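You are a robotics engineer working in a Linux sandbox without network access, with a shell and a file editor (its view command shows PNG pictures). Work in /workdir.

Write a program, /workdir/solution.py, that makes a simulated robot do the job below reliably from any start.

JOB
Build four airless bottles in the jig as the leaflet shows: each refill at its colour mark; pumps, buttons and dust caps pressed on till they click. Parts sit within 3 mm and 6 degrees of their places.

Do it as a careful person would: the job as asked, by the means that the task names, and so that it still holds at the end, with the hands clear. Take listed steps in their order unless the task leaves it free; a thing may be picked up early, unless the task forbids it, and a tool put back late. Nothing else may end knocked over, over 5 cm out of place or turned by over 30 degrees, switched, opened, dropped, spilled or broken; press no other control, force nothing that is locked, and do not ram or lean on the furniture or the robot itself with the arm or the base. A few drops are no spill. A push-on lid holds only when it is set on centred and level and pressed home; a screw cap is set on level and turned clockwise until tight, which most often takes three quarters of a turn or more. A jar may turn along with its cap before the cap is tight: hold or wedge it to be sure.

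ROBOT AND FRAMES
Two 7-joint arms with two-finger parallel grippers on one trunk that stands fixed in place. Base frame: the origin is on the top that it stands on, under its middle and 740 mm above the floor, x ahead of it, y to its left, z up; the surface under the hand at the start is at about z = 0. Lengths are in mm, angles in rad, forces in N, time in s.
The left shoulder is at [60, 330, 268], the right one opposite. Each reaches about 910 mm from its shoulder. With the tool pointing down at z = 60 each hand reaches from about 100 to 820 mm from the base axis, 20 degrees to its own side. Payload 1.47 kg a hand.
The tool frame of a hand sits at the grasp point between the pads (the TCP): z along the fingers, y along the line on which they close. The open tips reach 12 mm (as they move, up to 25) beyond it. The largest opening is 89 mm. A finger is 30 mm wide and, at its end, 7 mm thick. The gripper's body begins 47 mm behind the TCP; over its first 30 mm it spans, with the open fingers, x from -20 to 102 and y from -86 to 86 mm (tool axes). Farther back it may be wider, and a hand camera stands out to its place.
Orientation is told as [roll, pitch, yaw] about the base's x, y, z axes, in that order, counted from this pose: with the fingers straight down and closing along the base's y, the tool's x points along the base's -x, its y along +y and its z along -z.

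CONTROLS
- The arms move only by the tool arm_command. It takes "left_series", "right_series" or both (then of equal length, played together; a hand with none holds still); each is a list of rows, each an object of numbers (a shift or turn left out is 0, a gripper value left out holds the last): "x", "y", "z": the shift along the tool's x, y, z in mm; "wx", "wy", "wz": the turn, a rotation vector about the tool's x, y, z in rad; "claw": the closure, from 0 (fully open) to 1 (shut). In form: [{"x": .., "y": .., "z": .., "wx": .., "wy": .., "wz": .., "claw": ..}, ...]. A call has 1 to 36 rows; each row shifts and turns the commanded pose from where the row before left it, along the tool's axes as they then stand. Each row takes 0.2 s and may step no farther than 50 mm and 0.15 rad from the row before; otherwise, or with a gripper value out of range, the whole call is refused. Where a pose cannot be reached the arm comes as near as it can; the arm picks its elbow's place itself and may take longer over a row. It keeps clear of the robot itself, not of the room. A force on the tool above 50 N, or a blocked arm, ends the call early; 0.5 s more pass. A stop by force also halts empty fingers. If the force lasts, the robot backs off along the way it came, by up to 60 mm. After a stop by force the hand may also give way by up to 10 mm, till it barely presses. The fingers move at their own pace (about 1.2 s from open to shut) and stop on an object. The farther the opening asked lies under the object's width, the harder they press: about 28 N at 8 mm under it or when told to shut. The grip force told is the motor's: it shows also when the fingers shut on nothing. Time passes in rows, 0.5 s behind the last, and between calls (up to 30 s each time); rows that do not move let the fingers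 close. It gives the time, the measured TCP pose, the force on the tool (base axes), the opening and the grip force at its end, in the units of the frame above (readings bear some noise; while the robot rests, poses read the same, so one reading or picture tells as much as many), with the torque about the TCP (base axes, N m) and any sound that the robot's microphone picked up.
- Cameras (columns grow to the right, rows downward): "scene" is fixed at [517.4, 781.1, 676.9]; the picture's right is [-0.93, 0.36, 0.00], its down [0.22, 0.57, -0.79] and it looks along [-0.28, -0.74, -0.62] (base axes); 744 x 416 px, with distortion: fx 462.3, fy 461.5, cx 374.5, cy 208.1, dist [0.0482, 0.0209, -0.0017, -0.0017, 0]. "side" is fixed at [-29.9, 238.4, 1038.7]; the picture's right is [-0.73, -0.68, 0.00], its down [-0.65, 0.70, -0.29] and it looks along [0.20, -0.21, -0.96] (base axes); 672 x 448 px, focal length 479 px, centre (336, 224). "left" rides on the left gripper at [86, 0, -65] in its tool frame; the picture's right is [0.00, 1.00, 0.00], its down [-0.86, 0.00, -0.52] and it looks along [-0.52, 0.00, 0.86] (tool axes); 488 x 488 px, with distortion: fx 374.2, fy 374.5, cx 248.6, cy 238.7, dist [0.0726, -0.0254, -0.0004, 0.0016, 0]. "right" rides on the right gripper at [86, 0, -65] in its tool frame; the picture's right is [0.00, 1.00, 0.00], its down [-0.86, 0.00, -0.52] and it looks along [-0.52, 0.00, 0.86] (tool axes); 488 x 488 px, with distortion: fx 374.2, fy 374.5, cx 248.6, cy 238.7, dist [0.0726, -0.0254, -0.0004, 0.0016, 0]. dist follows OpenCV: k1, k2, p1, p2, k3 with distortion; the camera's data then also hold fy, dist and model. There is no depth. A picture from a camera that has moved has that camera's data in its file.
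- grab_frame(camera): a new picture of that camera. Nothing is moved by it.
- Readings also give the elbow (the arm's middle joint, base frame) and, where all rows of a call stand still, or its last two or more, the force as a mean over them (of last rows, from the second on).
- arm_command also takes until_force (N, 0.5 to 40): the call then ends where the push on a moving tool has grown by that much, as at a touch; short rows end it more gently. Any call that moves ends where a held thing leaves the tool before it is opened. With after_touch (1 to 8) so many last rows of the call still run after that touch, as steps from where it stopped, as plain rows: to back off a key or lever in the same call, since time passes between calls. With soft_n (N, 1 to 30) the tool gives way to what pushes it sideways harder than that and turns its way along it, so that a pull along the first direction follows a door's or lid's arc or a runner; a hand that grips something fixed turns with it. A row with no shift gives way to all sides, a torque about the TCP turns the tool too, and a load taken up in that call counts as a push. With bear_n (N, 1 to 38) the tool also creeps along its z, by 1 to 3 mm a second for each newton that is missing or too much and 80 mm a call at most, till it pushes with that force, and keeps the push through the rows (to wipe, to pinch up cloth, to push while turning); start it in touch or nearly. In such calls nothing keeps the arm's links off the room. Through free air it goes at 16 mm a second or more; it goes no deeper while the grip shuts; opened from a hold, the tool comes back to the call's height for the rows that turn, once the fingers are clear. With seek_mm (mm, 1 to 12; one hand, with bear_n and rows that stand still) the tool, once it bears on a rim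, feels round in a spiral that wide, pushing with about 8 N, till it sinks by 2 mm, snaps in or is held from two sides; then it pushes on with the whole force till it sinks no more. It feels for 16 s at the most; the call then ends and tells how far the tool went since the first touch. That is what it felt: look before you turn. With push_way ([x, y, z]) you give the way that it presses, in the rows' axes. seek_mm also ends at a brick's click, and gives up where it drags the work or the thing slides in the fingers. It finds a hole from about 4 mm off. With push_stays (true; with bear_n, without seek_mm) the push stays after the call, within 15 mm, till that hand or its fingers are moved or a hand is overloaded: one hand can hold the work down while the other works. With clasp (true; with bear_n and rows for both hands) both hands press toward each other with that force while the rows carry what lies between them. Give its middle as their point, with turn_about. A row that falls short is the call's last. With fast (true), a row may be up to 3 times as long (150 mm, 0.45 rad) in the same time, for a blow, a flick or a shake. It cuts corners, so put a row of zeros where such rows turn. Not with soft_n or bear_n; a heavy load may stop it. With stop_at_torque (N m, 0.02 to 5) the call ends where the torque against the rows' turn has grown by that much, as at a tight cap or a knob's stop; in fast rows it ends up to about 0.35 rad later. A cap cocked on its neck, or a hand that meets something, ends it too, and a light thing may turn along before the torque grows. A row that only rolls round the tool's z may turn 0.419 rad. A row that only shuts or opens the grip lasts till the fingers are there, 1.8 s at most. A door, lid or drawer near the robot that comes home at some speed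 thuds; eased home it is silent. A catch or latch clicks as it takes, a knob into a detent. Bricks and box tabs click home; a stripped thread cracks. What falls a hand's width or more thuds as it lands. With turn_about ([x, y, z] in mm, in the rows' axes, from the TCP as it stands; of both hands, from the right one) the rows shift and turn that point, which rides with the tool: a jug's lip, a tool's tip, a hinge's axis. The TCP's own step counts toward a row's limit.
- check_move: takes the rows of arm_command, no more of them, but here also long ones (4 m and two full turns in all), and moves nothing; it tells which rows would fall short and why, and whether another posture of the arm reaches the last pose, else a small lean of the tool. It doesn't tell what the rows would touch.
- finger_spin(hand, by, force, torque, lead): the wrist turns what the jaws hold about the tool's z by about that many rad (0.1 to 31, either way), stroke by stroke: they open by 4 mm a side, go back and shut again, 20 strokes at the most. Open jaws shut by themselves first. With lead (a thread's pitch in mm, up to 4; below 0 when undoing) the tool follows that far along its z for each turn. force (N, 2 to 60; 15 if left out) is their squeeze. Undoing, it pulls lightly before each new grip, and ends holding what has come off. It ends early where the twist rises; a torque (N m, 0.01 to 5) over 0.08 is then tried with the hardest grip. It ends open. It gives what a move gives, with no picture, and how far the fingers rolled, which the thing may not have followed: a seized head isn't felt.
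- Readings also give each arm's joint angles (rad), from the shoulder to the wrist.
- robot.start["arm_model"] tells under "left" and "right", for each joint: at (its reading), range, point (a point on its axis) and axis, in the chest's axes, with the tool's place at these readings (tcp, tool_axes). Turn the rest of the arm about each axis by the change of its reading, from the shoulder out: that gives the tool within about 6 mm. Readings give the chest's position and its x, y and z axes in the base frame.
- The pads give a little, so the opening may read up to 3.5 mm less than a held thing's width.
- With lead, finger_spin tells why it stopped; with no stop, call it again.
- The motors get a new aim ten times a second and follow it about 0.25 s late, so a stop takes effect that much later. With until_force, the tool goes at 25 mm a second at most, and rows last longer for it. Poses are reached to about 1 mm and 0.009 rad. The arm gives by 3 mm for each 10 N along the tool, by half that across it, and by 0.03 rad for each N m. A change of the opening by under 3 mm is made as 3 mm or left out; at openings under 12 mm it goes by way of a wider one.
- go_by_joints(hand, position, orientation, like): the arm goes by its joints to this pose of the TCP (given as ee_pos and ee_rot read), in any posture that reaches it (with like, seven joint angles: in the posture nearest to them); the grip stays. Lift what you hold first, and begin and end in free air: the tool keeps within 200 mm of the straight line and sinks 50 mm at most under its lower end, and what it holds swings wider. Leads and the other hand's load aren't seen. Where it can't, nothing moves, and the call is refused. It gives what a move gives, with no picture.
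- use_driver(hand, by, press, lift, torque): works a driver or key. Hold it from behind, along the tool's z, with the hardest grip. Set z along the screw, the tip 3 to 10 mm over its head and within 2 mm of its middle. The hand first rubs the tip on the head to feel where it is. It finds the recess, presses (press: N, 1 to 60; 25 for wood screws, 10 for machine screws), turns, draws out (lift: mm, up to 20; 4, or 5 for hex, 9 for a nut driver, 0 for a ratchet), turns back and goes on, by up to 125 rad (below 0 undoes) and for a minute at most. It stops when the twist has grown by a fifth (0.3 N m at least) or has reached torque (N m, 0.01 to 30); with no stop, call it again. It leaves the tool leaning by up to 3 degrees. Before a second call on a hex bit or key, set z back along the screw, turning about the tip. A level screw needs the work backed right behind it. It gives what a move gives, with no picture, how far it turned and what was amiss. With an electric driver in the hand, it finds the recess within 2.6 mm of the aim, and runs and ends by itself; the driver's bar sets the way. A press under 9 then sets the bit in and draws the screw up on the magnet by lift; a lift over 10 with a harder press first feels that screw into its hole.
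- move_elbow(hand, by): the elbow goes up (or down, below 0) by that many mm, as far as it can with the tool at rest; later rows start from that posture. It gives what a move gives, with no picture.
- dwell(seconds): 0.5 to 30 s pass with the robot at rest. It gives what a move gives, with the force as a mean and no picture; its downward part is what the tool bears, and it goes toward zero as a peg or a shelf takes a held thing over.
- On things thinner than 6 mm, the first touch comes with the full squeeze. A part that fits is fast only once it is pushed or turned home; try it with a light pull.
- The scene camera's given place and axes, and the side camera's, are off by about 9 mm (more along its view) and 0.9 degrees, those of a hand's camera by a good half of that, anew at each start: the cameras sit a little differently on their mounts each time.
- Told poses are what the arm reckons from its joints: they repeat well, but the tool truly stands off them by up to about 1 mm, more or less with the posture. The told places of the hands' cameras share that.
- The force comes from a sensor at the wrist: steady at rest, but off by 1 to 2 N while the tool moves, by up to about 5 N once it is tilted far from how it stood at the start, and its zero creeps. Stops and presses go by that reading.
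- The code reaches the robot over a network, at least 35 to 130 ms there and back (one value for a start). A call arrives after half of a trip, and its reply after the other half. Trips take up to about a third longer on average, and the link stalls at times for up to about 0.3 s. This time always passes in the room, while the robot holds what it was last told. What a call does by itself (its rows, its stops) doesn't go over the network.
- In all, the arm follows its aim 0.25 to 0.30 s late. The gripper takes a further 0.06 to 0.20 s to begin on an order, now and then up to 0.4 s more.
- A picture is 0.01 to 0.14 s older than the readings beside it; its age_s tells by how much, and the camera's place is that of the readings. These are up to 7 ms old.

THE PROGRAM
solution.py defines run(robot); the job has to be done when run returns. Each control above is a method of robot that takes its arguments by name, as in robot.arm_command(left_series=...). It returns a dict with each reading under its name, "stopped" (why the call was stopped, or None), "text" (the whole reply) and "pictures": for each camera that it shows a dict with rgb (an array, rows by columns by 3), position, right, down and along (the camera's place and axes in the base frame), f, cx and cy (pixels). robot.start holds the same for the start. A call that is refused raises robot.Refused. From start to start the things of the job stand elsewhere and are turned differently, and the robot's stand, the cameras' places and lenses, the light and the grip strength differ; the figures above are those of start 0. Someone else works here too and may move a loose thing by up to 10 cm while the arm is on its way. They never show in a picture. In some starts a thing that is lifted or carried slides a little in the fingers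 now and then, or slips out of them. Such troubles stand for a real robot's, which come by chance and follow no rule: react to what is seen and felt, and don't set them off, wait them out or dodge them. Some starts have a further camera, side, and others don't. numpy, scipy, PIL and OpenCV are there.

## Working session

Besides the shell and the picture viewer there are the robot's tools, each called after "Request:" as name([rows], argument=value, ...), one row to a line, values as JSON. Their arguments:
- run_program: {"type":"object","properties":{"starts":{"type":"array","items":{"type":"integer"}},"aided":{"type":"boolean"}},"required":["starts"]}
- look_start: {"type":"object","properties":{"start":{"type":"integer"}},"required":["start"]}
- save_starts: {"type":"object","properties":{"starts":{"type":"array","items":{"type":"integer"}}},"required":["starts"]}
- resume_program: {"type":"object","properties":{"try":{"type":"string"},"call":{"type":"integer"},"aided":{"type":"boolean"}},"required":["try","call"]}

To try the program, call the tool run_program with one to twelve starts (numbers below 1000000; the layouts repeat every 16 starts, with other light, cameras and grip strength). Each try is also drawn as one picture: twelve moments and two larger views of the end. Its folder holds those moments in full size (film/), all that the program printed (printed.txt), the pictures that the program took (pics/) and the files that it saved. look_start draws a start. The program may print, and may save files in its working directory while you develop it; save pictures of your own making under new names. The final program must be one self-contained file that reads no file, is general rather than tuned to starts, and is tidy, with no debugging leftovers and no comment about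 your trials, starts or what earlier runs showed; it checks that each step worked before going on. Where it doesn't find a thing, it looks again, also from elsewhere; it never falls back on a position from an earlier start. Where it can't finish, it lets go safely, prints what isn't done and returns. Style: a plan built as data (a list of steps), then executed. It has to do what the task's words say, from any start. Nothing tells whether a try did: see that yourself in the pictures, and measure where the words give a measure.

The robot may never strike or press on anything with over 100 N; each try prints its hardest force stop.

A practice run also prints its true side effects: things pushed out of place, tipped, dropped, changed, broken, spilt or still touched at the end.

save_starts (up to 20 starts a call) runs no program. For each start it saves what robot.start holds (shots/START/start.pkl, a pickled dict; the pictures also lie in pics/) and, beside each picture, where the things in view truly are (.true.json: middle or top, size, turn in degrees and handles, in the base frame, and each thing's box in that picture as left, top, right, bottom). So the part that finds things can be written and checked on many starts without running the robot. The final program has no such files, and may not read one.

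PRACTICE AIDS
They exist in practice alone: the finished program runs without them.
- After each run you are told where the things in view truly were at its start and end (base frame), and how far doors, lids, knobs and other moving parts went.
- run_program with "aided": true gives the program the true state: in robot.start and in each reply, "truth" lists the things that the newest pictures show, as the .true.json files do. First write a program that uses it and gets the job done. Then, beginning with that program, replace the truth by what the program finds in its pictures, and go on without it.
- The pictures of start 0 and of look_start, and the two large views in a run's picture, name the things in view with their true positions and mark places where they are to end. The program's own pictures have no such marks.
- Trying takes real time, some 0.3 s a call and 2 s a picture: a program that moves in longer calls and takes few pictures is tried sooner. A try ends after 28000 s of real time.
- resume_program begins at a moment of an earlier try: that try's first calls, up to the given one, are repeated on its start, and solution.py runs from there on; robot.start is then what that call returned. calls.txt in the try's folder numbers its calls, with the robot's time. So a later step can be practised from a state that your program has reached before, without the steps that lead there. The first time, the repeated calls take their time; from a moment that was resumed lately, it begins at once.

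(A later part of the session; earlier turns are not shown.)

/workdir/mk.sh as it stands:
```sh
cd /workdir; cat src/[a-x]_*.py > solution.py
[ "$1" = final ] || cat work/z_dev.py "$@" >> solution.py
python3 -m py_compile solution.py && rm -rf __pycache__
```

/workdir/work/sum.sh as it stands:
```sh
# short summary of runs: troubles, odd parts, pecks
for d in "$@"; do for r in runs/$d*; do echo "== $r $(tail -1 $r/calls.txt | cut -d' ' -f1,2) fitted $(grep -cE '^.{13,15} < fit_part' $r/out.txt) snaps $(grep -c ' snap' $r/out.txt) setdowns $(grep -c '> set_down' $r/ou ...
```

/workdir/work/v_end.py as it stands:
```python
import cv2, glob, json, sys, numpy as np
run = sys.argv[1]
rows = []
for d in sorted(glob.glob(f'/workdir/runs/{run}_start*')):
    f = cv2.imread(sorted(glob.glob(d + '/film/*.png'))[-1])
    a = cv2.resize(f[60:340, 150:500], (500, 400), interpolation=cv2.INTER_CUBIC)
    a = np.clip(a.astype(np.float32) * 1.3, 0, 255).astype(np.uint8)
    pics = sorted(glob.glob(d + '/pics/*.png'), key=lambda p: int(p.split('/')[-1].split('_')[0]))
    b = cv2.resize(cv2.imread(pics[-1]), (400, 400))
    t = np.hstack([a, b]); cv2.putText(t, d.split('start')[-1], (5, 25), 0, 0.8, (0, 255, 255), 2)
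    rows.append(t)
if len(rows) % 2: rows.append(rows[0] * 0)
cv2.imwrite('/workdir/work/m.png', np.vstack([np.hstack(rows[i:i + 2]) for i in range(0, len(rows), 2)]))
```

Request:
run_program(starts=[220,222,223,237,248,240])

```text
start 220: the program ran to its end; ended at 1917 s after 1288 calls; force stops 0; side effects: none; picture: runs/040_start220/film.png
truly, at the start (base frame, mm): outer shell middle [162.0, 210.0, 37.0], turned -174.0 degrees; serum refill middle [371.0, 327.0, 50.0], turned 44.0 degrees; outer shell middle [393.0, -113.0, 47.0], turned 133.0 degrees; serum refill middle [171.0, 340.0, 40.0], turned 58.0 degrees; outer shell middle [373.0, 152.0, 47.0], turned -106.0 degrees; serum refill middle [456.0, 295.0, 50.0], turned -90.0 degrees; outer shell middle [476.0, -4.0, 47.0], turned 104.0 degrees; serum refill middle [304.0, 332.0, 50.0], turned -46.0 degrees; airless pump middle [234.0, -342.0, 28.0], turned 15.0 degrees; push button middle [220.0, -245.0, 19.0], turned 119.0 degrees; dust cap middle [204.0, -102.0, 27.0], turned -26.0 degrees; airless pump middle [381.0, -60.0, 28.0], turned 176.0 degrees; push button middle [434.0, -312.0, 19.0], turned -60.0 degrees; dust cap middle [419.0, -406.0, 27.0], turned 129.0 degrees; airless pump middle [272.0, -147.0, 28.0], turned 80.0 degrees; push button middle [315.0, -318.0, 19.0], turned 15.0 degrees
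truly, at the end (base frame, mm): outer shell middle [291.0, 51.0, 53.0], turned 171.0 degrees; serum refill middle [291.0, 112.0, 60.0], turned -31.0 degrees; outer shell middle [290.0, -73.0, 53.0], turned 149.0 degrees; serum refill middle [291.0, 51.0, 60.0], turned 139.0 degrees; outer shell middle [291.0, -11.0, 53.0], turned -164.0 degrees; serum refill middle [291.0, -11.0, 60.0], turned -115.0 degrees; outer shell middle [290.0, 112.0, 53.0], turned -89.0 degrees; serum refill middle [290.0, -73.0, 60.0], turned -45.0 degrees; airless pump middle [290.0, 112.0, 108.0], turned -145.0 degrees; push button middle [290.0, -73.0, 128.0], turned -91.0 degrees; dust cap middle [290.0, -73.0, 125.0], turned -70.0 degrees; airless pump middle [291.0, 51.0, 108.0], turned 176.0 degrees; push button middle [290.0, 112.0, 128.0], turned -91.0 degrees; dust cap middle [291.0, 51.0, 125.0], turned -155.0 degrees; airless pump middle [290.0, -73.0, 108.0], turned 20.0 degrees; push button middle [291.0, -11.0, 128.0], turned -89.0 degrees
fit the shell of bottle 3: the right arm was stopped (right hand): the held thing left the tool; the commanded pose is now the measured one
fit the shell of bottle 3: the right arm fell short of its aim
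fit the refill of bottle 3: the left arm was stopped (left hand): the held thing left the tool; the commanded pose is now the measured one
fit the pump of bottle 4: the right arm was stopped (right hand): the held thing left the tool; the commanded pose is now the measured one
fit the pump of bottle 4: the left arm fell short of its aim
fit the button of bottle 3: the right arm was stopped (right hand): the held thing left the tool; the commanded pose is now the measured one
fit the button of bottle 4: the right arm was stopped (right hand): the held thing left the tool; the commanded pose is now the measured one

start 222: the program ran to its end; ended at 967 s after 728 calls; force stops 0; side effects: none; picture: runs/040_start222/film.png
truly, at the start (base frame, mm): outer shell middle [233.0, 305.0, 47.0], turned -162.0 degrees; serum refill middle [344.0, 443.0, 50.0], turned -2.0 degrees; outer shell middle [480.0, 138.0, 47.0], turned 126.0 degrees; serum refill middle [189.0, 382.0, 50.0], turned -61.0 degrees; outer shell middle [398.0, 270.0, 47.0], turned 127.0 degrees; serum refill middle [455.0, 371.0, 50.0], turned -179.0 degrees; outer shell middle [463.0, 266.0, 47.0], turned 67.0 degrees; serum refill middle [324.0, 395.0, 50.0], turned -90.0 degrees; airless pump middle [225.0, -285.0, 28.0], turned -18.0 degrees; push button middle [197.0, 61.0, 19.0], turned 139.0 degrees; dust cap middle [208.0, -53.0, 27.0], turned 114.0 degrees; airless pump middle [279.0, -50.0, 28.0], turned 36.0 degrees; push button middle [408.0, -307.0, 19.0], turned -127.0 degrees; dust cap middle [353.0, -310.0, 27.0], turned 24.0 degrees; airless pump middle [468.0, 39.0, 28.0], turned -5.0 degrees; push button middle [496.0, -223.0, 19.0], turned -172.0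 degrees
truly, at the end (base frame, mm): outer shell middle [290.0, 150.0, 53.0], turned -179.0 degrees; serum refill middle [290.0, 212.0, 60.0], turned -43.0 degrees; outer shell middle [289.0, 27.0, 53.0], turned 135.0 degrees; serum refill middle [290.0, 150.0, 60.0], turned 157.0 degrees; outer shell middle [290.0, 88.0, 53.0], turned 38.0 degrees; serum refill middle [290.0, 88.0, 60.0], turned 152.0 degrees; outer shell middle [290.0, 213.0, 53.0], turned 26.0 degrees; serum refill middle [289.0, 27.0, 60.0], turned 179.0 degrees; airless pump middle [290.0, 213.0, 108.0], turned 41.0 degrees; push button middle [289.0, 27.0, 128.0], turned -86.0 degrees; dust cap middle [289.0, 27.0, 125.0], turned 39.0 degrees; airless pump middle [289.0, 27.0, 108.0], turned 36.0 degrees; push button middle [290.0, 213.0, 128.0], turned -89.0 degrees; dust cap middle [290.0, 150.0, 125.0], turned 82.0 degrees; airless pump middle [290.0, 150.0, 108.0], turned -6.0 degrees; push button middle [290.0, 150.0, 128.0], turned -90.0 degrees
fit the shell of bottle 1: the right arm was stopped in row 5 (right hand): the held thing left the tool; the commanded pose is now the measured one

start 223: the program ran to its end; ended at 1075 s after 780 calls; force stops 0; side effects: none; picture: runs/040_start223/film.png
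truly, at the start (base frame, mm): outer shell middle [108.0, 50.0, 37.0], turned 159.0 degrees; serum refill middle [320.0, 275.0, 50.0], turned 153.0 degrees; outer shell middle [385.0, 35.0, 47.0], turned 156.0 degrees; serum refill middle [211.0, 292.0, 50.0], turned -83.0 degrees; outer shell middle [321.0, -104.0, 47.0], turned -59.0 degrees; serum refill middle [456.0, 290.0, 50.0], turned 103.0 degrees; outer shell middle [244.0, 144.0, 47.0], turned 8.0 degrees; serum refill middle [274.0, 245.0, 50.0], turned -90.0 degrees; airless pump middle [150.0, -10.0, 28.0], turned -53.0 degrees; push button middle [160.0, -277.0, 19.0], turned 42.0 degrees; dust cap middle [161.0, -81.0, 27.0], turned 110.0 degrees; airless pump middle [405.0, -209.0, 28.0], turned 133.0 degrees; push button middle [355.0, -450.0, 19.0], turned 107.0 degrees; dust cap middle [264.0, -387.0, 27.0], turned -160.0 degrees; airless pump middle [436.0, -129.0, 28.0], turned -21.0 degrees; push button middle [352.0, -343.0, 19.0], turned 12.0 degrees
truly, at the end (base frame, mm): outer shell middle [240.0, -60.0, 53.0], turned -141.0 degrees; serum refill middle [241.0, 63.0, 60.0], turned 94.0 degrees; outer shell middle [241.0, 63.0, 53.0], turned 142.0 degrees; serum refill middle [240.0, 1.0, 60.0], turned -96.0 degrees; outer shell middle [240.0, -123.0, 53.0], turned -45.0 degrees; serum refill middle [240.0, -60.0, 60.0], turned 71.0 degrees; outer shell middle [240.0, 1.0, 53.0], turned -35.0 degrees; serum refill middle [240.0, -123.0, 60.0], turned -91.0 degrees; airless pump middle [240.0, -123.0, 108.0], turned -98.0 degrees; push button middle [240.0, -123.0, 128.0], turned -89.0 degrees; dust cap middle [240.0, -123.0, 125.0], turned 35.0 degrees; airless pump middle [241.0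, 63.0, 108.0], turned 103.0 degrees; push button middle [241.0, 63.0, 128.0], turned -92.0 degrees; dust cap middle [240.0, 1.0, 125.0], turned -26.0 degrees; airless pump middle [240.0, 1.0, 108.0], turned -35.0 degrees; push button middle [240.0, 1.0, 128.0], turned -91.0 degrees
fit the dust cap of bottle 2: the dust cap is not where it was seen

start 237: the program ran to its end; ended at 1294 s after 898 calls; force stops 0; side effects: none; picture: runs/040_start237/film.png
truly, at the start (base frame, mm): outer shell middle [159.0, 212.0, 47.0], turned -34.0 degrees; serum refill middle [360.0, 448.0, 50.0], turned 28.0 degrees; outer shell middle [344.0, 116.0, 47.0], turned 35.0 degrees; serum refill middle [97.0, 413.0, 13.0], turned 93.0 degrees; outer shell middle [309.0, 239.0, 47.0], turned 55.0 degrees; serum refill middle [440.0, 449.0, 50.0], turned 79.0 degrees; outer shell middle [239.0, 348.0, 47.0], turned -22.0 degrees; serum refill middle [265.0, 419.0, 50.0], turned -87.0 degrees; airless pump middle [207.0, -46.0, 28.0], turned -52.0 degrees; push button middle [113.0, 53.0, 9.0], turned 116.0 degrees; dust cap middle [118.0, -173.0, 17.0], turned 149.0 degrees; airless pump middle [341.0, 61.0, 28.0], turned -89.0 degrees; push button middle [411.0, -73.0, 19.0], turned -95.0 degrees; dust cap middle [230.0, -232.0, 27.0], turned 170.0 degrees; airless pump middle [428.0, 272.0, 28.0], turned 171.0 degrees; push button middle [415.0, -224.0, 19.0], turned 161.0 degrees
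truly, at the end (base frame, mm): outer shell middle [241.0, 139.0, 53.0], turned -91.0 degrees; serum refill middle [241.0, 263.0, 60.0], turned -3.0 degrees; outer shell middle [241.0, 76.0, 53.0], turned 35.0 degrees; serum refill middle [241.0, 201.0, 60.0], turned 17.0 degrees; outer shell middle [241.0, 201.0, 53.0], turned 118.0 degrees; serum refill middle [241.0, 138.0, 60.0], turned 66.0 degrees; outer shell middle [240.0, 263.0, 53.0], turned 52.0 degrees; serum refill middle [241.0, 76.0, 60.0], turned -167.0 degrees; airless pump middle [241.0, 139.0, 108.0], turned -35.0 degrees; push button middle [241.0, 76.0, 128.0], turned -92.0 degrees; dust cap middle [241.0, 76.0, 125.0], turned -106.0 degrees; airless pump middle [241.0, 76.0, 108.0], turned -88.0 degrees; push button middle [241.0, 139.0, 128.0], turned -89.0 degrees; dust cap middle [241.0, 139.0, 125.0], turned -115.0 degrees; airless pump middle [241.0, 201.0, 108.0], turned 142.0 degrees; push button middle [240.0, 263.0, 128.0], turned -88.0 degrees

start 248: the program ran to its end; ended at 1276 s after 909 calls; force stops 0; side effects: none; picture: runs/040_start248/film.png
truly, at the start (base frame, mm): outer shell middle [219.0, 421.0, 47.0], turned -16.0 degrees; serum refill middle [318.0, 348.0, 50.0], turned 36.0 degrees; outer shell middle [310.0, 219.0, 47.0], turned -72.0 degrees; serum refill middle [164.0, 376.0, 50.0], turned -50.0 degrees; outer shell middle [378.0, 182.0, 47.0], turned -137.0 degrees; serum refill middle [424.0, 339.0, 50.0], turned 100.0 degrees; outer shell middle [222.0, 285.0, 47.0], turned -132.0 degrees; serum refill middle [274.0, 345.0, 50.0], turned -90.0 degrees; airless pump middle [121.0, 156.0, 23.0], turned 15.0 degrees; push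 button middle [149.0, 92.0, 19.0], turned -99.0 degrees; dust cap middle [105.0, -49.0, 16.0], turned -90.0 degrees; airless pump middle [353.0, -18.0, 28.0], turned 5.0 degrees; push button middle [294.0, -252.0, 19.0], turned -104.0 degrees; dust cap middle [320.0, -162.0, 27.0], turned -3.0 degrees; airless pump middle [414.0, -13.0, 28.0], turned 140.0 degrees; push button middle [277.0, -325.0, 19.0], turned 162.0 degrees
truly, at the end (base frame, mm): outer shell middle [241.0, 162.0, 53.0], turned -48.0 degrees; serum refill middle [240.0, 162.0, 60.0], turned -21.0 degrees; outer shell middle [240.0, 38.0, 53.0], turned -118.0 degrees; serum refill middle [240.0, 101.0, 60.0], turned -128.0 degrees; outer shell middle [241.0, -23.0, 53.0], turned -122.0 degrees; serum refill middle [240.0, 38.0, 60.0], turned 44.0 degrees; outer shell middle [241.0, 101.0, 53.0], turned 123.0 degrees; serum refill middle [241.0, -23.0, 60.0], turned -162.0 degrees; airless pump middle [241.0, 162.0, 108.0], turned -32.0 degrees; push button middle [241.0, -23.0, 128.0], turned 151.0 degrees; dust cap middle [241.0, 162.0, 125.0], turned -159.0 degrees; airless pump middle [241.0, -23.0, 108.0], turned 19.0 degrees; push button middle [240.0, 38.0, 128.0], turned -92.0 degrees; dust cap middle [241.0, -23.0, 125.0], turned 12.0 degrees; airless pump middle [241.0, 101.0, 108.0], turned 125.0 degrees; push button middle [241.0, 162.0, 128.0], turned -92.0 degrees
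fit the button of bottle 1: the button is not where it was seen

start 240: the program ran to its end; ended at 1210 s after 847 calls; force stops 0; side effects: none; picture: runs/040_start240/film.png
truly, at the start (base frame, mm): outer shell middle [168.0, 251.0, 37.0], turned 32.0 degrees; serum refill middle [355.0, 424.0, 50.0], turned 123.0 degrees; outer shell middle [484.0, 225.0, 47.0], turned 118.0 degrees; serum refill middle [138.0, 420.0, 13.0], turned -91.0 degrees; outer shell middle [457.0, 166.0, 47.0], turned 2.0 degrees; serum refill middle [445.0, 365.0, 50.0], turned -105.0 degrees; outer shell middle [361.0, 50.0, 47.0], turned -78.0 degrees; serum refill middle [301.0, 367.0, 50.0], turned -80.0 degrees; airless pump middle [175.0, -270.0, 23.0], turned -171.0 degrees; push button middle [196.0, 55.0, 19.0], turned -53.0 degrees; dust cap middle [212.0, 119.0, 27.0], turned 22.0 degrees; airless pump middle [480.0, -7.0, 28.0], turned 165.0 degrees; push button middle [327.0, -206.0, 19.0], turned -148.0 degrees; dust cap middle [395.0, -128.0, 27.0], turned 180.0 degrees; airless pump middle [426.0, 79.0, 28.0], turned -158.0 degrees; push button middle [335.0, -267.0, 19.0], turned 165.0 degrees
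truly, at the end (base frame, mm): outer shell middle [291.0, 150.0, 53.0], turned 76.0 degrees; serum refill middle [290.0, 212.0, 60.0], turned 61.0 degrees; outer shell middle [290.0, 212.0, 53.0], turned 134.0 degrees; serum refill middle [291.0, 150.0, 60.0], turned 143.0 degrees; outer shell middle [290.0, 88.0, 53.0], turned 91.0 degrees; serum refill middle [290.0, 88.0, 60.0], turned -137.0 degrees; outer shell middle [290.0, 27.0, 53.0], turned -48.0 degrees; serum refill middle [290.0, 27.0, 60.0], turned -136.0 degrees; airless pump middle [290.0, 212.0, 108.0], turned 38.0 degrees; push button middle [290.0, 27.0, 128.0], turned -90.0 degrees; dust cap middle [290.0, 27.0, 125.0], turned 172.0 degrees; airless pump middle [291.0, 150.0, 108.0], turned -166.0 degrees; push button middle [291.0, 150.0, 128.0], turned -92.0 degrees; dust cap middle [290.0, 88.0, 125.0], turned -150.0 degrees; airless pump middle [290.0, 88.0, 108.0], turned -144.0 degrees; push button middle [290.0, 212.0, 128.0], turned -90.0 degrees
```

```bash
cd /workdir; python3 work/v_end.py 040; sed -n '/^def plan_seating/,/^def plan_standing_up/p' src/i_grip.py | head -8
```

```text
def plan_seating(rig, part, seat, twists=ROLLS):
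    """A move to the seat. A plain cylinder has to stand first, as only then do its ends show for sure."""
    if part.shape.plain and part.axis[2] < 0.7:
        return None
    goal = Part(part.shape, seat.at(FREE_FALL.get(part.shape, 0)), UP)
    return plan_move(rig, part, [goal], grips(part.shape, (0, 0.2, -0.2, 0.4, -0.4, 0.6), False), twists)
```

View /workdir/work/m.png

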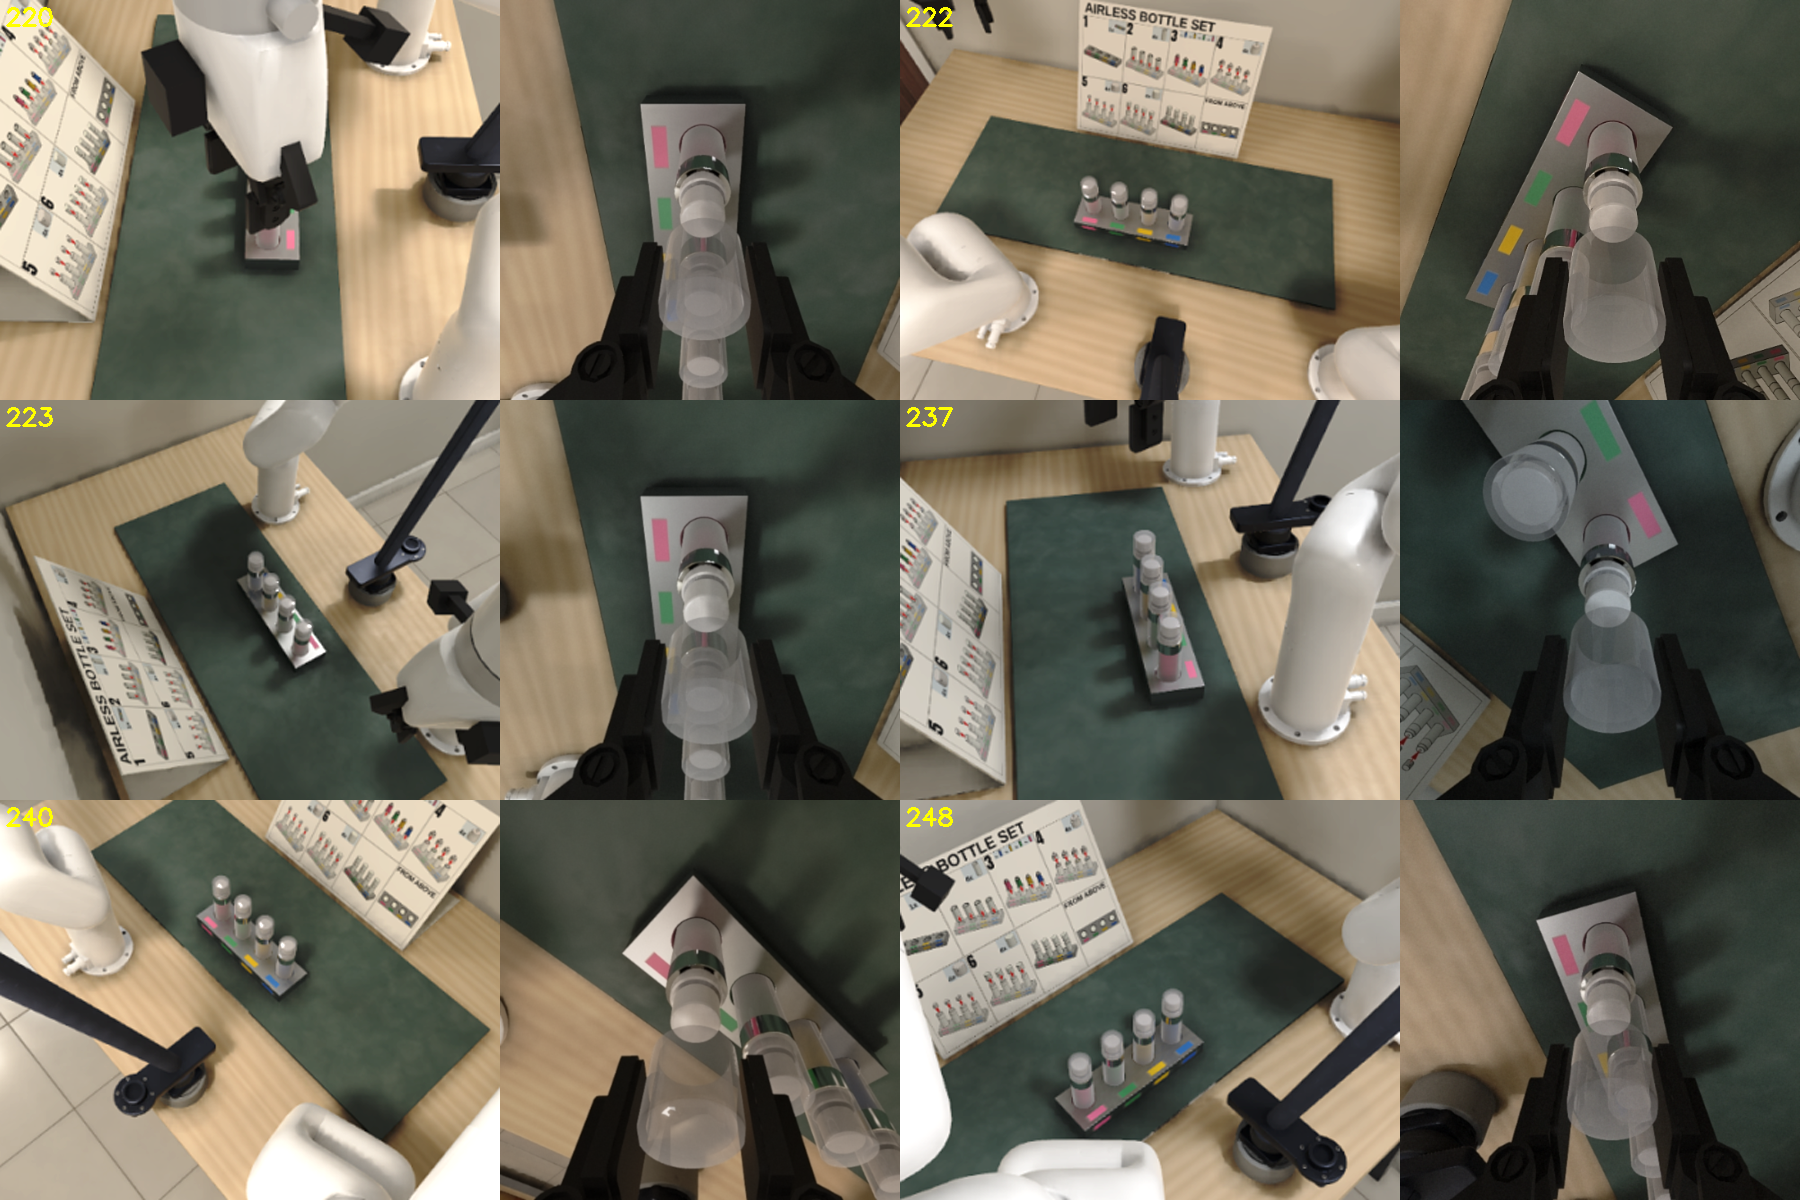

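```bash
cd /workdir && bash mk.sh
```

```text
(no output)
```

Request:
run_program(starts=[248,220])

```text
start 248: the program ran to its end; ended at 1503 s after 1056 calls; force stops 0; side effects: none; picture: runs/041_start248/film.png
truly, at the start (base frame, mm): outer shell middle [219.0, 421.0, 47.0], turned -16.0 degrees; serum refill middle [318.0, 348.0, 50.0], turned 36.0 degrees; outer shell middle [310.0, 219.0, 47.0], turned -72.0 degrees; serum refill middle [164.0, 376.0, 50.0], turned -50.0 degrees; outer shell middle [378.0, 182.0, 47.0], turned -137.0 degrees; serum refill middle [424.0, 339.0, 50.0], turned 100.0 degrees; outer shell middle [222.0, 285.0, 47.0], turned -132.0 degrees; serum refill middle [274.0, 345.0, 50.0], turned -90.0 degrees; airless pump middle [121.0, 156.0, 23.0], turned 15.0 degrees; push button middle [149.0, 92.0, 19.0], turned -99.0 degrees; dust cap middle [105.0, -49.0, 16.0], turned -90.0 degrees; airless pump middle [353.0, -18.0, 28.0], turned 5.0 degrees; push button middle [294.0, -252.0, 19.0], turned -104.0 degrees; dust cap middle [320.0, -162.0, 27.0], turned -3.0 degrees; airless pump middle [414.0, -13.0, 28.0], turned 140.0 degrees; push button middle [277.0, -325.0, 19.0], turned 162.0 degrees
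truly, at the end (base frame, mm): outer shell middle [241.0, 163.0, 53.0], turned -32.0 degrees; serum refill middle [241.0, 163.0, 60.0], turned -26.0 degrees; outer shell middle [240.0, 39.0, 53.0], turned -149.0 degrees; serum refill middle [241.0, 101.0, 60.0], turned -157.0 degrees; outer shell middle [240.0, -23.0, 53.0], turned 178.0 degrees; serum refill middle [240.0, 39.0, 60.0], turned 21.0 degrees; outer shell middle [240.0, 101.0, 53.0], turned -148.0 degrees; serum refill middle [240.0, -24.0, 60.0], turned -148.0 degrees; airless pump middle [241.0, 163.0, 108.0], turned -63.0 degrees; push button middle [240.0, -23.0, 128.0], turned 80.0 degrees; dust cap middle [241.0, 163.0, 125.0], turned -177.0 degrees; airless pump middle [240.0, -23.0, 108.0], turned 33.0 degrees; push button middle [240.0, 39.0, 128.0], turned -91.0 degrees; dust cap middle [240.0, -23.0, 125.0], turned -32.0 degrees; airless pump middle [240.0, 101.0, 108.0], turned -161.0 degrees; push button middle [241.0, 163.0, 128.0], turned -90.0 degrees
fit the pump of bottle 1: the pump is not where it was seen

start 220: the program ran to its end; ended at 958 s after 680 calls; force stops 0; side effects: none; picture: runs/041_start220/film.png
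truly, at the start (base frame, mm): outer shell middle [162.0, 210.0, 37.0], turned -174.0 degrees; serum refill middle [371.0, 327.0, 50.0], turned 44.0 degrees; outer shell middle [393.0, -113.0, 47.0], turned 133.0 degrees; serum refill middle [171.0, 340.0, 40.0], turned 58.0 degrees; outer shell middle [373.0, 152.0, 47.0], turned -106.0 degrees; serum refill middle [456.0, 295.0, 50.0], turned -90.0 degrees; outer shell middle [476.0, -4.0, 47.0], turned 104.0 degrees; serum refill middle [304.0, 332.0, 50.0], turned -46.0 degrees; airless pump middle [234.0, -342.0, 28.0], turned 15.0 degrees; push button middle [220.0, -245.0, 19.0], turned 119.0 degrees; dust cap middle [204.0, -102.0, 27.0], turned -26.0 degrees; airless pump middle [381.0, -60.0, 28.0], turned 176.0 degrees; push button middle [434.0, -312.0, 19.0], turned -60.0 degrees; dust cap middle [419.0, -406.0, 27.0], turned 129.0 degrees; airless pump middle [272.0, -147.0, 28.0], turned 80.0 degrees; push button middle [315.0, -318.0, 19.0], turned 15.0 degrees
truly, at the end (base frame, mm): outer shell middle [291.0, 113.0, 53.0], turned 169.0 degrees; serum refill middle [291.0, 113.0, 60.0], turned 10.0 degrees; outer shell middle [290.0, -73.0, 53.0], turned 149.0 degrees; serum refill middle [291.0, 50.0, 60.0], turned 13.0 degrees; outer shell middle [290.0, -10.0, 53.0], turned 145.0 degrees; serum refill middle [291.0, -11.0, 60.0], turned -149.0 degrees; outer shell middle [291.0, 51.0, 53.0], turned 119.0 degrees; serum refill middle [290.0, -73.0, 60.0], turned -65.0 degrees; airless pump middle [291.0, 113.0, 108.0], turned -165.0 degrees; push button middle [290.0, -73.0, 128.0], turned -91.0 degrees; dust cap middle [290.0, -73.0, 125.0], turned -56.0 degrees; airless pump middle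 [291.0, 51.0, 108.0], turned -144.0 degrees; push button middle [291.0, 113.0, 128.0], turned -93.0 degrees; dust cap middle [291.0, 51.0, 125.0], turned -140.0 degrees; airless pump middle [290.0, -73.0, 108.0], turned 95.0 degrees; push button middle [290.0, -10.0, 128.0], turned -90.0 degrees
```

```bash
cd /workdir; bash work/sum.sh 041; awk '/> fit_part  button 0/,/> fit_part  button 1/' runs/041_start248/out.txt | grep -E "nozzle|> pick|set_down|choose_move \[" | grep -v "> nozzle_in\|> with" | cut -c1-200; cat work/v_noz.py | head -30
```

```text
== runs/041_start220 677 957.9 fitted 20 snaps 12 setdowns 0 refused 3
[ 128 194.0] < press_home True 0.2s
[ 177 272.4] < press_home True 0.2s
== runs/041_start248 1054 1503.2 fitted 21 snaps 12 setdowns 6 refused 2
[ 297 460.5] ! the pump is not where it was seen 
[ 487  720.4]  < choose_move [Move(right button[149.1  91.5  18.3](0.81) -> button[240.3 -23.3 127.3](0.00) pitch 0 open 41.0 toolz [ 0.  0. -1.]) True]  0.6s
[ 492  728.1]   < nozzle_in [ 2.98]  0.0s
[ 495  732.7]   < nozzle_in [ 0.05]  0.0s
[ 498  735.8]   < nozzle_in [ 5.03]  0.0s
[ 502  741.4]   < nozzle_in [ 0.33]  0.0s
[ 506  747.8]   < nozzle_in [ 0.00]  0.0s
[ 510  752.5]   < nozzle_in [ 3.00]  0.0s
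[ 513  756.4]   < nozzle_in [ 6.13]  0.0s
[ 516  760.2]   < nozzle_in [ 0.09]  0.0s
[ 516  760.2]  < with_nozzle_to_mark [Move(left button[149.1  91.5  18.3](0.81) -> button[375.8  90.3  18.3](0.00) pitch 0 open 41.0 toolz [ 0.  0. -1.]) False]  1.8s
[ 516  760.2]  > pick Move(left button[149.1  91.5  18.3](0.81) -> button[375.8  90.3  18.3](0.00) pitch 0 open 41.0 toolz [ 0.  0. -1.])
[ 525  775.0]  > set_down left button[375.8  90.3  18.3](0.00) [ 0.75 -0.1  -0.1   2.45 -0.01  0.79 -0.65] 41.00
[ 541  798.6]  < set_down None  0.7s
[ 541  798.6]  < choose_move [Move(left button[375.7  89.2  18.2](0.85) -> button[240.3 -23.3 127.3](0.00) pitch 0 open 41.0 toolz [-0.  0. -1.]) True]  0.6s
[ 543  801.3]   < nozzle_in [ 2.72]  0.0s
[ 546  806.0]   < nozzle_in [ 0.98]  0.0s
[ 548  808.3]   < nozzle_in [ 5.04]  0.0s
[ 551  812.2]   < nozzle_in [ 0.47]  0.0s
[ 555  818.1]   < nozzle_in [ 2.79]  0.0s
[ 557  820.5]   < nozzle_in [ 2.72]  0.0s
[ 560  825.0]   < nozzle_in [ 5.99]  0.0s
[ 563  828.4]   < nozzle_in [ 0.86]  0.0s
[ 563  828.4]  < with_nozzle_to_mark [Move(left button[375.7  89.2  18.2](0.85) -> button[375.8  90.3  18.3](0.00) pitch 0 open 41.0 toolz [-0.  0. -1.]) False]  1.5s
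[ 563  828.4]  > pick Move(left button[375.7  89.2  18.2](0.85) -> button[375.8  90.3  18.3](0.00) pitch 0 open 41.0 toolz [-0.  0. -1.])
[ 572  841.9]  > set_down left button[375.8  90.3  18.3](0.00) [ 0.76 -0.1  -0.11  2.45 -0.02  0.79 -0.12] 41.00
[ 587  863.2]  < set_down None  0.7s
[ 587  863.2]  < choose_move [Move(left button[375.9  89.7  17.8](0.83) -> button[240.3 -23.3 127.3](0.00) pitch 0 open 41.0 toolz [ 0. -0. -1.]) True]  0.6s
[ 591  870.5]   < nozzle_in [ 3.42]  0.0s
[ 594  875.2]   < nozzle_in [ 0.49]  0.0s
[ 596  877.5]   < nozzle_in [ 5.01]  0.0s
[ 599  881.4]   < nozzle_in [ 0.49]  0.0s
[ 603  887.3]   < nozzle_in [ 4.01]  0.0s
[ 605  889.6]   < nozzle_in [ 2.46]  0.0s
[ 608  894.1]   < nozzle_in [ 4.83]  0.0s
[ 611  897.4]   < nozzle_in [ 0.14]  0.0s
[ 611  897.4]  < with_nozzle_to_mark [Move(left button[375.9  89.7  17.8](0.83) -> button[375.8  90.3  18.3](0.00) pitch 0 open 41.0 toolz [ 0. -0. -1.]) False]  1.6s
[ 611  897.4]  > pick Move(left button[375.9  89.7  17.8](0.83) -> button[375.8  90.3  18.3](0.00) pitch 0 open 41.0 toolz [ 0. -0. -1.])
[ 620  910.0]  > set_down left button[375.8  90.3  18.3](0.00) [ 0.66 -0.11 -0.01  2.45 -0.    0.8  -0.4 ] 41.00
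[ 633  926.2]  < set_down None  0.7s
[ 633  926.2]  < choose_move [Move(left button[375.9  90.1  17.9](0.83) -> button[240.3 -23.3 127.3](0.00) pitch 0 open 41.0 toolz [ 0. -0. -1.]) True]  0.6s
[ 636  931.5]   < nozzle_in [ 4.08]  0.0s
[ 639  936.2]   < nozzle_in [ 0.44]  0.0s
[ 641  938.6]   < nozzle_in [ 5.03]  0.0s
[ 644  942.4]   < nozzle_in [ 1.41]  0.0s
[ 648  948.4]   < nozzle_in [ 3.98]  0.0s
[ 650  950.7]   < nozzle_in [ 3.33]  0.0s
[ 653  955.2]   < nozzle_in [ 4.80]  0.0s
[ 656  959.3]   < nozzle_in [ 1.41]  0.0s
[ 656  959.3]  < with_nozzle_to_mark [Move(left button[375.9  90.1  17.9](0.83) -> button[375.8  90.3  18.3](0.00) pitch 0 open 41.0 toolz [ 0. -0. -1.]) False]  1.6s
[ 656  959.3]  > pick Move(left button[375.9  90.1  17.9](0.83) -> button[375.8  90.3  18.3](0.00) pitch 0 open 41.0 toolz [ 0. -0. -1.])
[ 665  972.7]  > set_down left button[375.8  90.3  18.3](0.00) [ 0.75 -0.1  -0.1   2.45 -0.01  0.79 -0.65] 41.00
[ 678  990.6]  < set_down None  0.7s
[ 678  990.6]  < choose_move [Move(left button[376.   89.2  17.8](0.84) -> button[240.3 -23.3 127.3](0.00) pitch 0 open 41.0 toolz [ 0. -0. -1.]) True]  0.6s
[ 682  998.7]   < nozzle_in [ 3.37]  0.0s
[ 685 1003.5]   < nozzle_in [ 0.05]  0.0s
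[ 687 1005.9]   < nozzle_in [ 5.10]  0.0s
[ 690 1009.7]   < nozzle_in [ 0.51]  0.0s
[ 694 1015.6]   < nozzle_in [ 3.98]  0.0s
[ 696 1018.0]   < nozzle_in [ 2.29]  0.0s
[ 699 1022.5]   < nozzle_in [ 4.99]  0.0s
[ 702 1025.8]   < nozzle_in [ 0.10]  0.0s
[ 702 1025.8]  < with_nozzle_to_mark [Move(left button[376.   89.2  17.8](0.84) -> button[240.3 -23.3 127.3](0.00) pitch 0 open 41.0 toolz [ 0. -0. -1.]) True]  1.0s
[ 702 1025.8]  > pick Move(left button[376.   89.2  17.8](0.84) -> button[240.3 -23.3 127.3](0.00) pitch 0 open 41.0 toolz [ 0. -0. -1.])
exec(open('/workdir/work/env.py').read())
def unroll(v,p,k=1):
    A,H=np.meshgrid(np.radians(np.arange(-180,180,1.)),np.arange(18,-1,-.25)); n=np.stack([np.cos(A),np.sin(A),0*A],-1)
    P=p.foot+11.5*n+H[...,None]*UP; px=v.project(P.reshape(-1,3)).reshape(A.shape+(2,)).astype(np.float32)
    im=cv2.remap(np.ascontiguousarray(v.rgb),px[...,0],px[...,1],cv2.INTER_CUBIC); c=(unit(v.eye-P)*n).sum(-1)
    im[c<0.05]=0; return im,c.max(),np.linalg.norm(v.eye-p.centre)
if __name__=='__main__':
  ims=[]
  for run,s in (('029_start33',1),('029_start34',2),('029_start35',3)):
    W,rig,V=run_views(run,lambda l:l['n']<85 or 'confirm' in l['stack']); restore(W,rig,[v for v in V if v.n>85][0])
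    for t in [t for t in truth(s) if t['name']=='push button'][:2]:
        p=min(W.loose,key=lambda p:np.linalg.norm(p.centre-t['centre']))
        S=[v for v in V if v.shows(v.project(p.centre[None]))[0] and (v.n<85 or any(np.linalg.norm(unpk(q).centre-p.centre)<5 for q in v.log['loose']))]
        n=np.array([np.cos(np.radians(t['yaw'])),np.sin(np.radians(t['yaw'])),0])
        S.sort(key=lambda v:-np.hypot(*(v.eye-p.centre)[:2])/np.linalg.norm(v.eye-p.centre)**2)
        for v in S[:6]:
            im,c,d=unroll(v,p); im[:8,int(t['yaw']+180)%360]=(255,0,0); cv2.putText(im,f"{d:.0f} {c:.2f}",(2,70),0,.4,(0,255,0)); ims.append(im)
        ims+=[np.zeros_like(im)]*(6-len(S[:6]))
  montage(ims,3)
```

```bash
cd /workdir; ls; ls src work; cat mk.sh
```

```text
mk.sh
pics
runs
shots
snap
solution.py
src
start0
work
src:
a_head.py
b_kin.py
c_world.py
d_arm.py
e_view.py
f_room.py
g_find.py
h_look.py
i_grip.py
j_skill.py
k_plan.py

work:
before_wrap.py
c1.py
cache0.pkl
cache1.pkl
cache10.pkl
cache11.pkl
cache12.pkl
cache13.pkl
cache15.pkl
cache2.pkl
cache3.pkl
cache4.pkl
cache5.pkl
cache6.pkl
cache7.pkl
cache8.pkl
cache9.pkl
cam.py
ed1.py
env.py
exp1.py
exp1b.py
g1.py
g2.py
g3.py
g4.py
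j1.py
j2.py
j3.py
k1.py
kin.py
kin0.py
lib0.py
like.pkl
likeA.pkl
lint.py
m.png
m2.png
mont.py
o1.py
o1.txt
o2.txt
ov.py
par.sh
parts0.pkl
parts1.pkl
parts10.pkl
parts11.pkl
parts12.pkl
parts13.pkl
parts15.pkl
parts2.pkl
parts3.pkl
parts4.pkl
parts5.pkl
parts6.pkl
parts7.pkl
parts8.pkl
parts9.pkl
recal.py
scene0.png
scene1.png
scene2.png
scene3.png
st_touch.py
sum.sh
survey.py
t_216.py
t_cal.py
t_conf.py
t_dbg.py
t_dbg2.py
t_dbg3.py
t_dbg4.py
t_dev.py
t_dims.py
t_edge.py
t_end.py
t_end2.py
t_find.py
t_flip.py
t_gut.py
t_hold.py
t_kin.py
t_kinerr.py
t_lean.py
t_lean2.py
t_lean3.py
t_lean4.py
t_lean5.py
t_like.py
t_like2.py
t_like3.py
t_mem.py
t_noz.py
t_p2.py
t_p3.py
t_plan.py
t_range.py
t_rev.py
t_rims.py
t_roll.py
t_self.py
t_short.py
t_tw.py
t_wall.py
truthsum.py
v1.py
v2.py
v3.py
v4.py
v5.py
v6.py
v7.py
v8.py
v_end.py
v_false.py
v_noz.py
v_noz2.py
v_noz3.py
v_over.py
v_ref.py
wrap.py
wrap2.py
x1.py
x2.py
x3.py
z_dev.py
z_drop.py
z_res.py
cd /workdir; cat src/[a-x]_*.py > solution.py
[ "$1" = final ] || cat work/z_dev.py "$@" >> solution.py
python3 -m py_compile solution.py && rm -rf __pycache__
```

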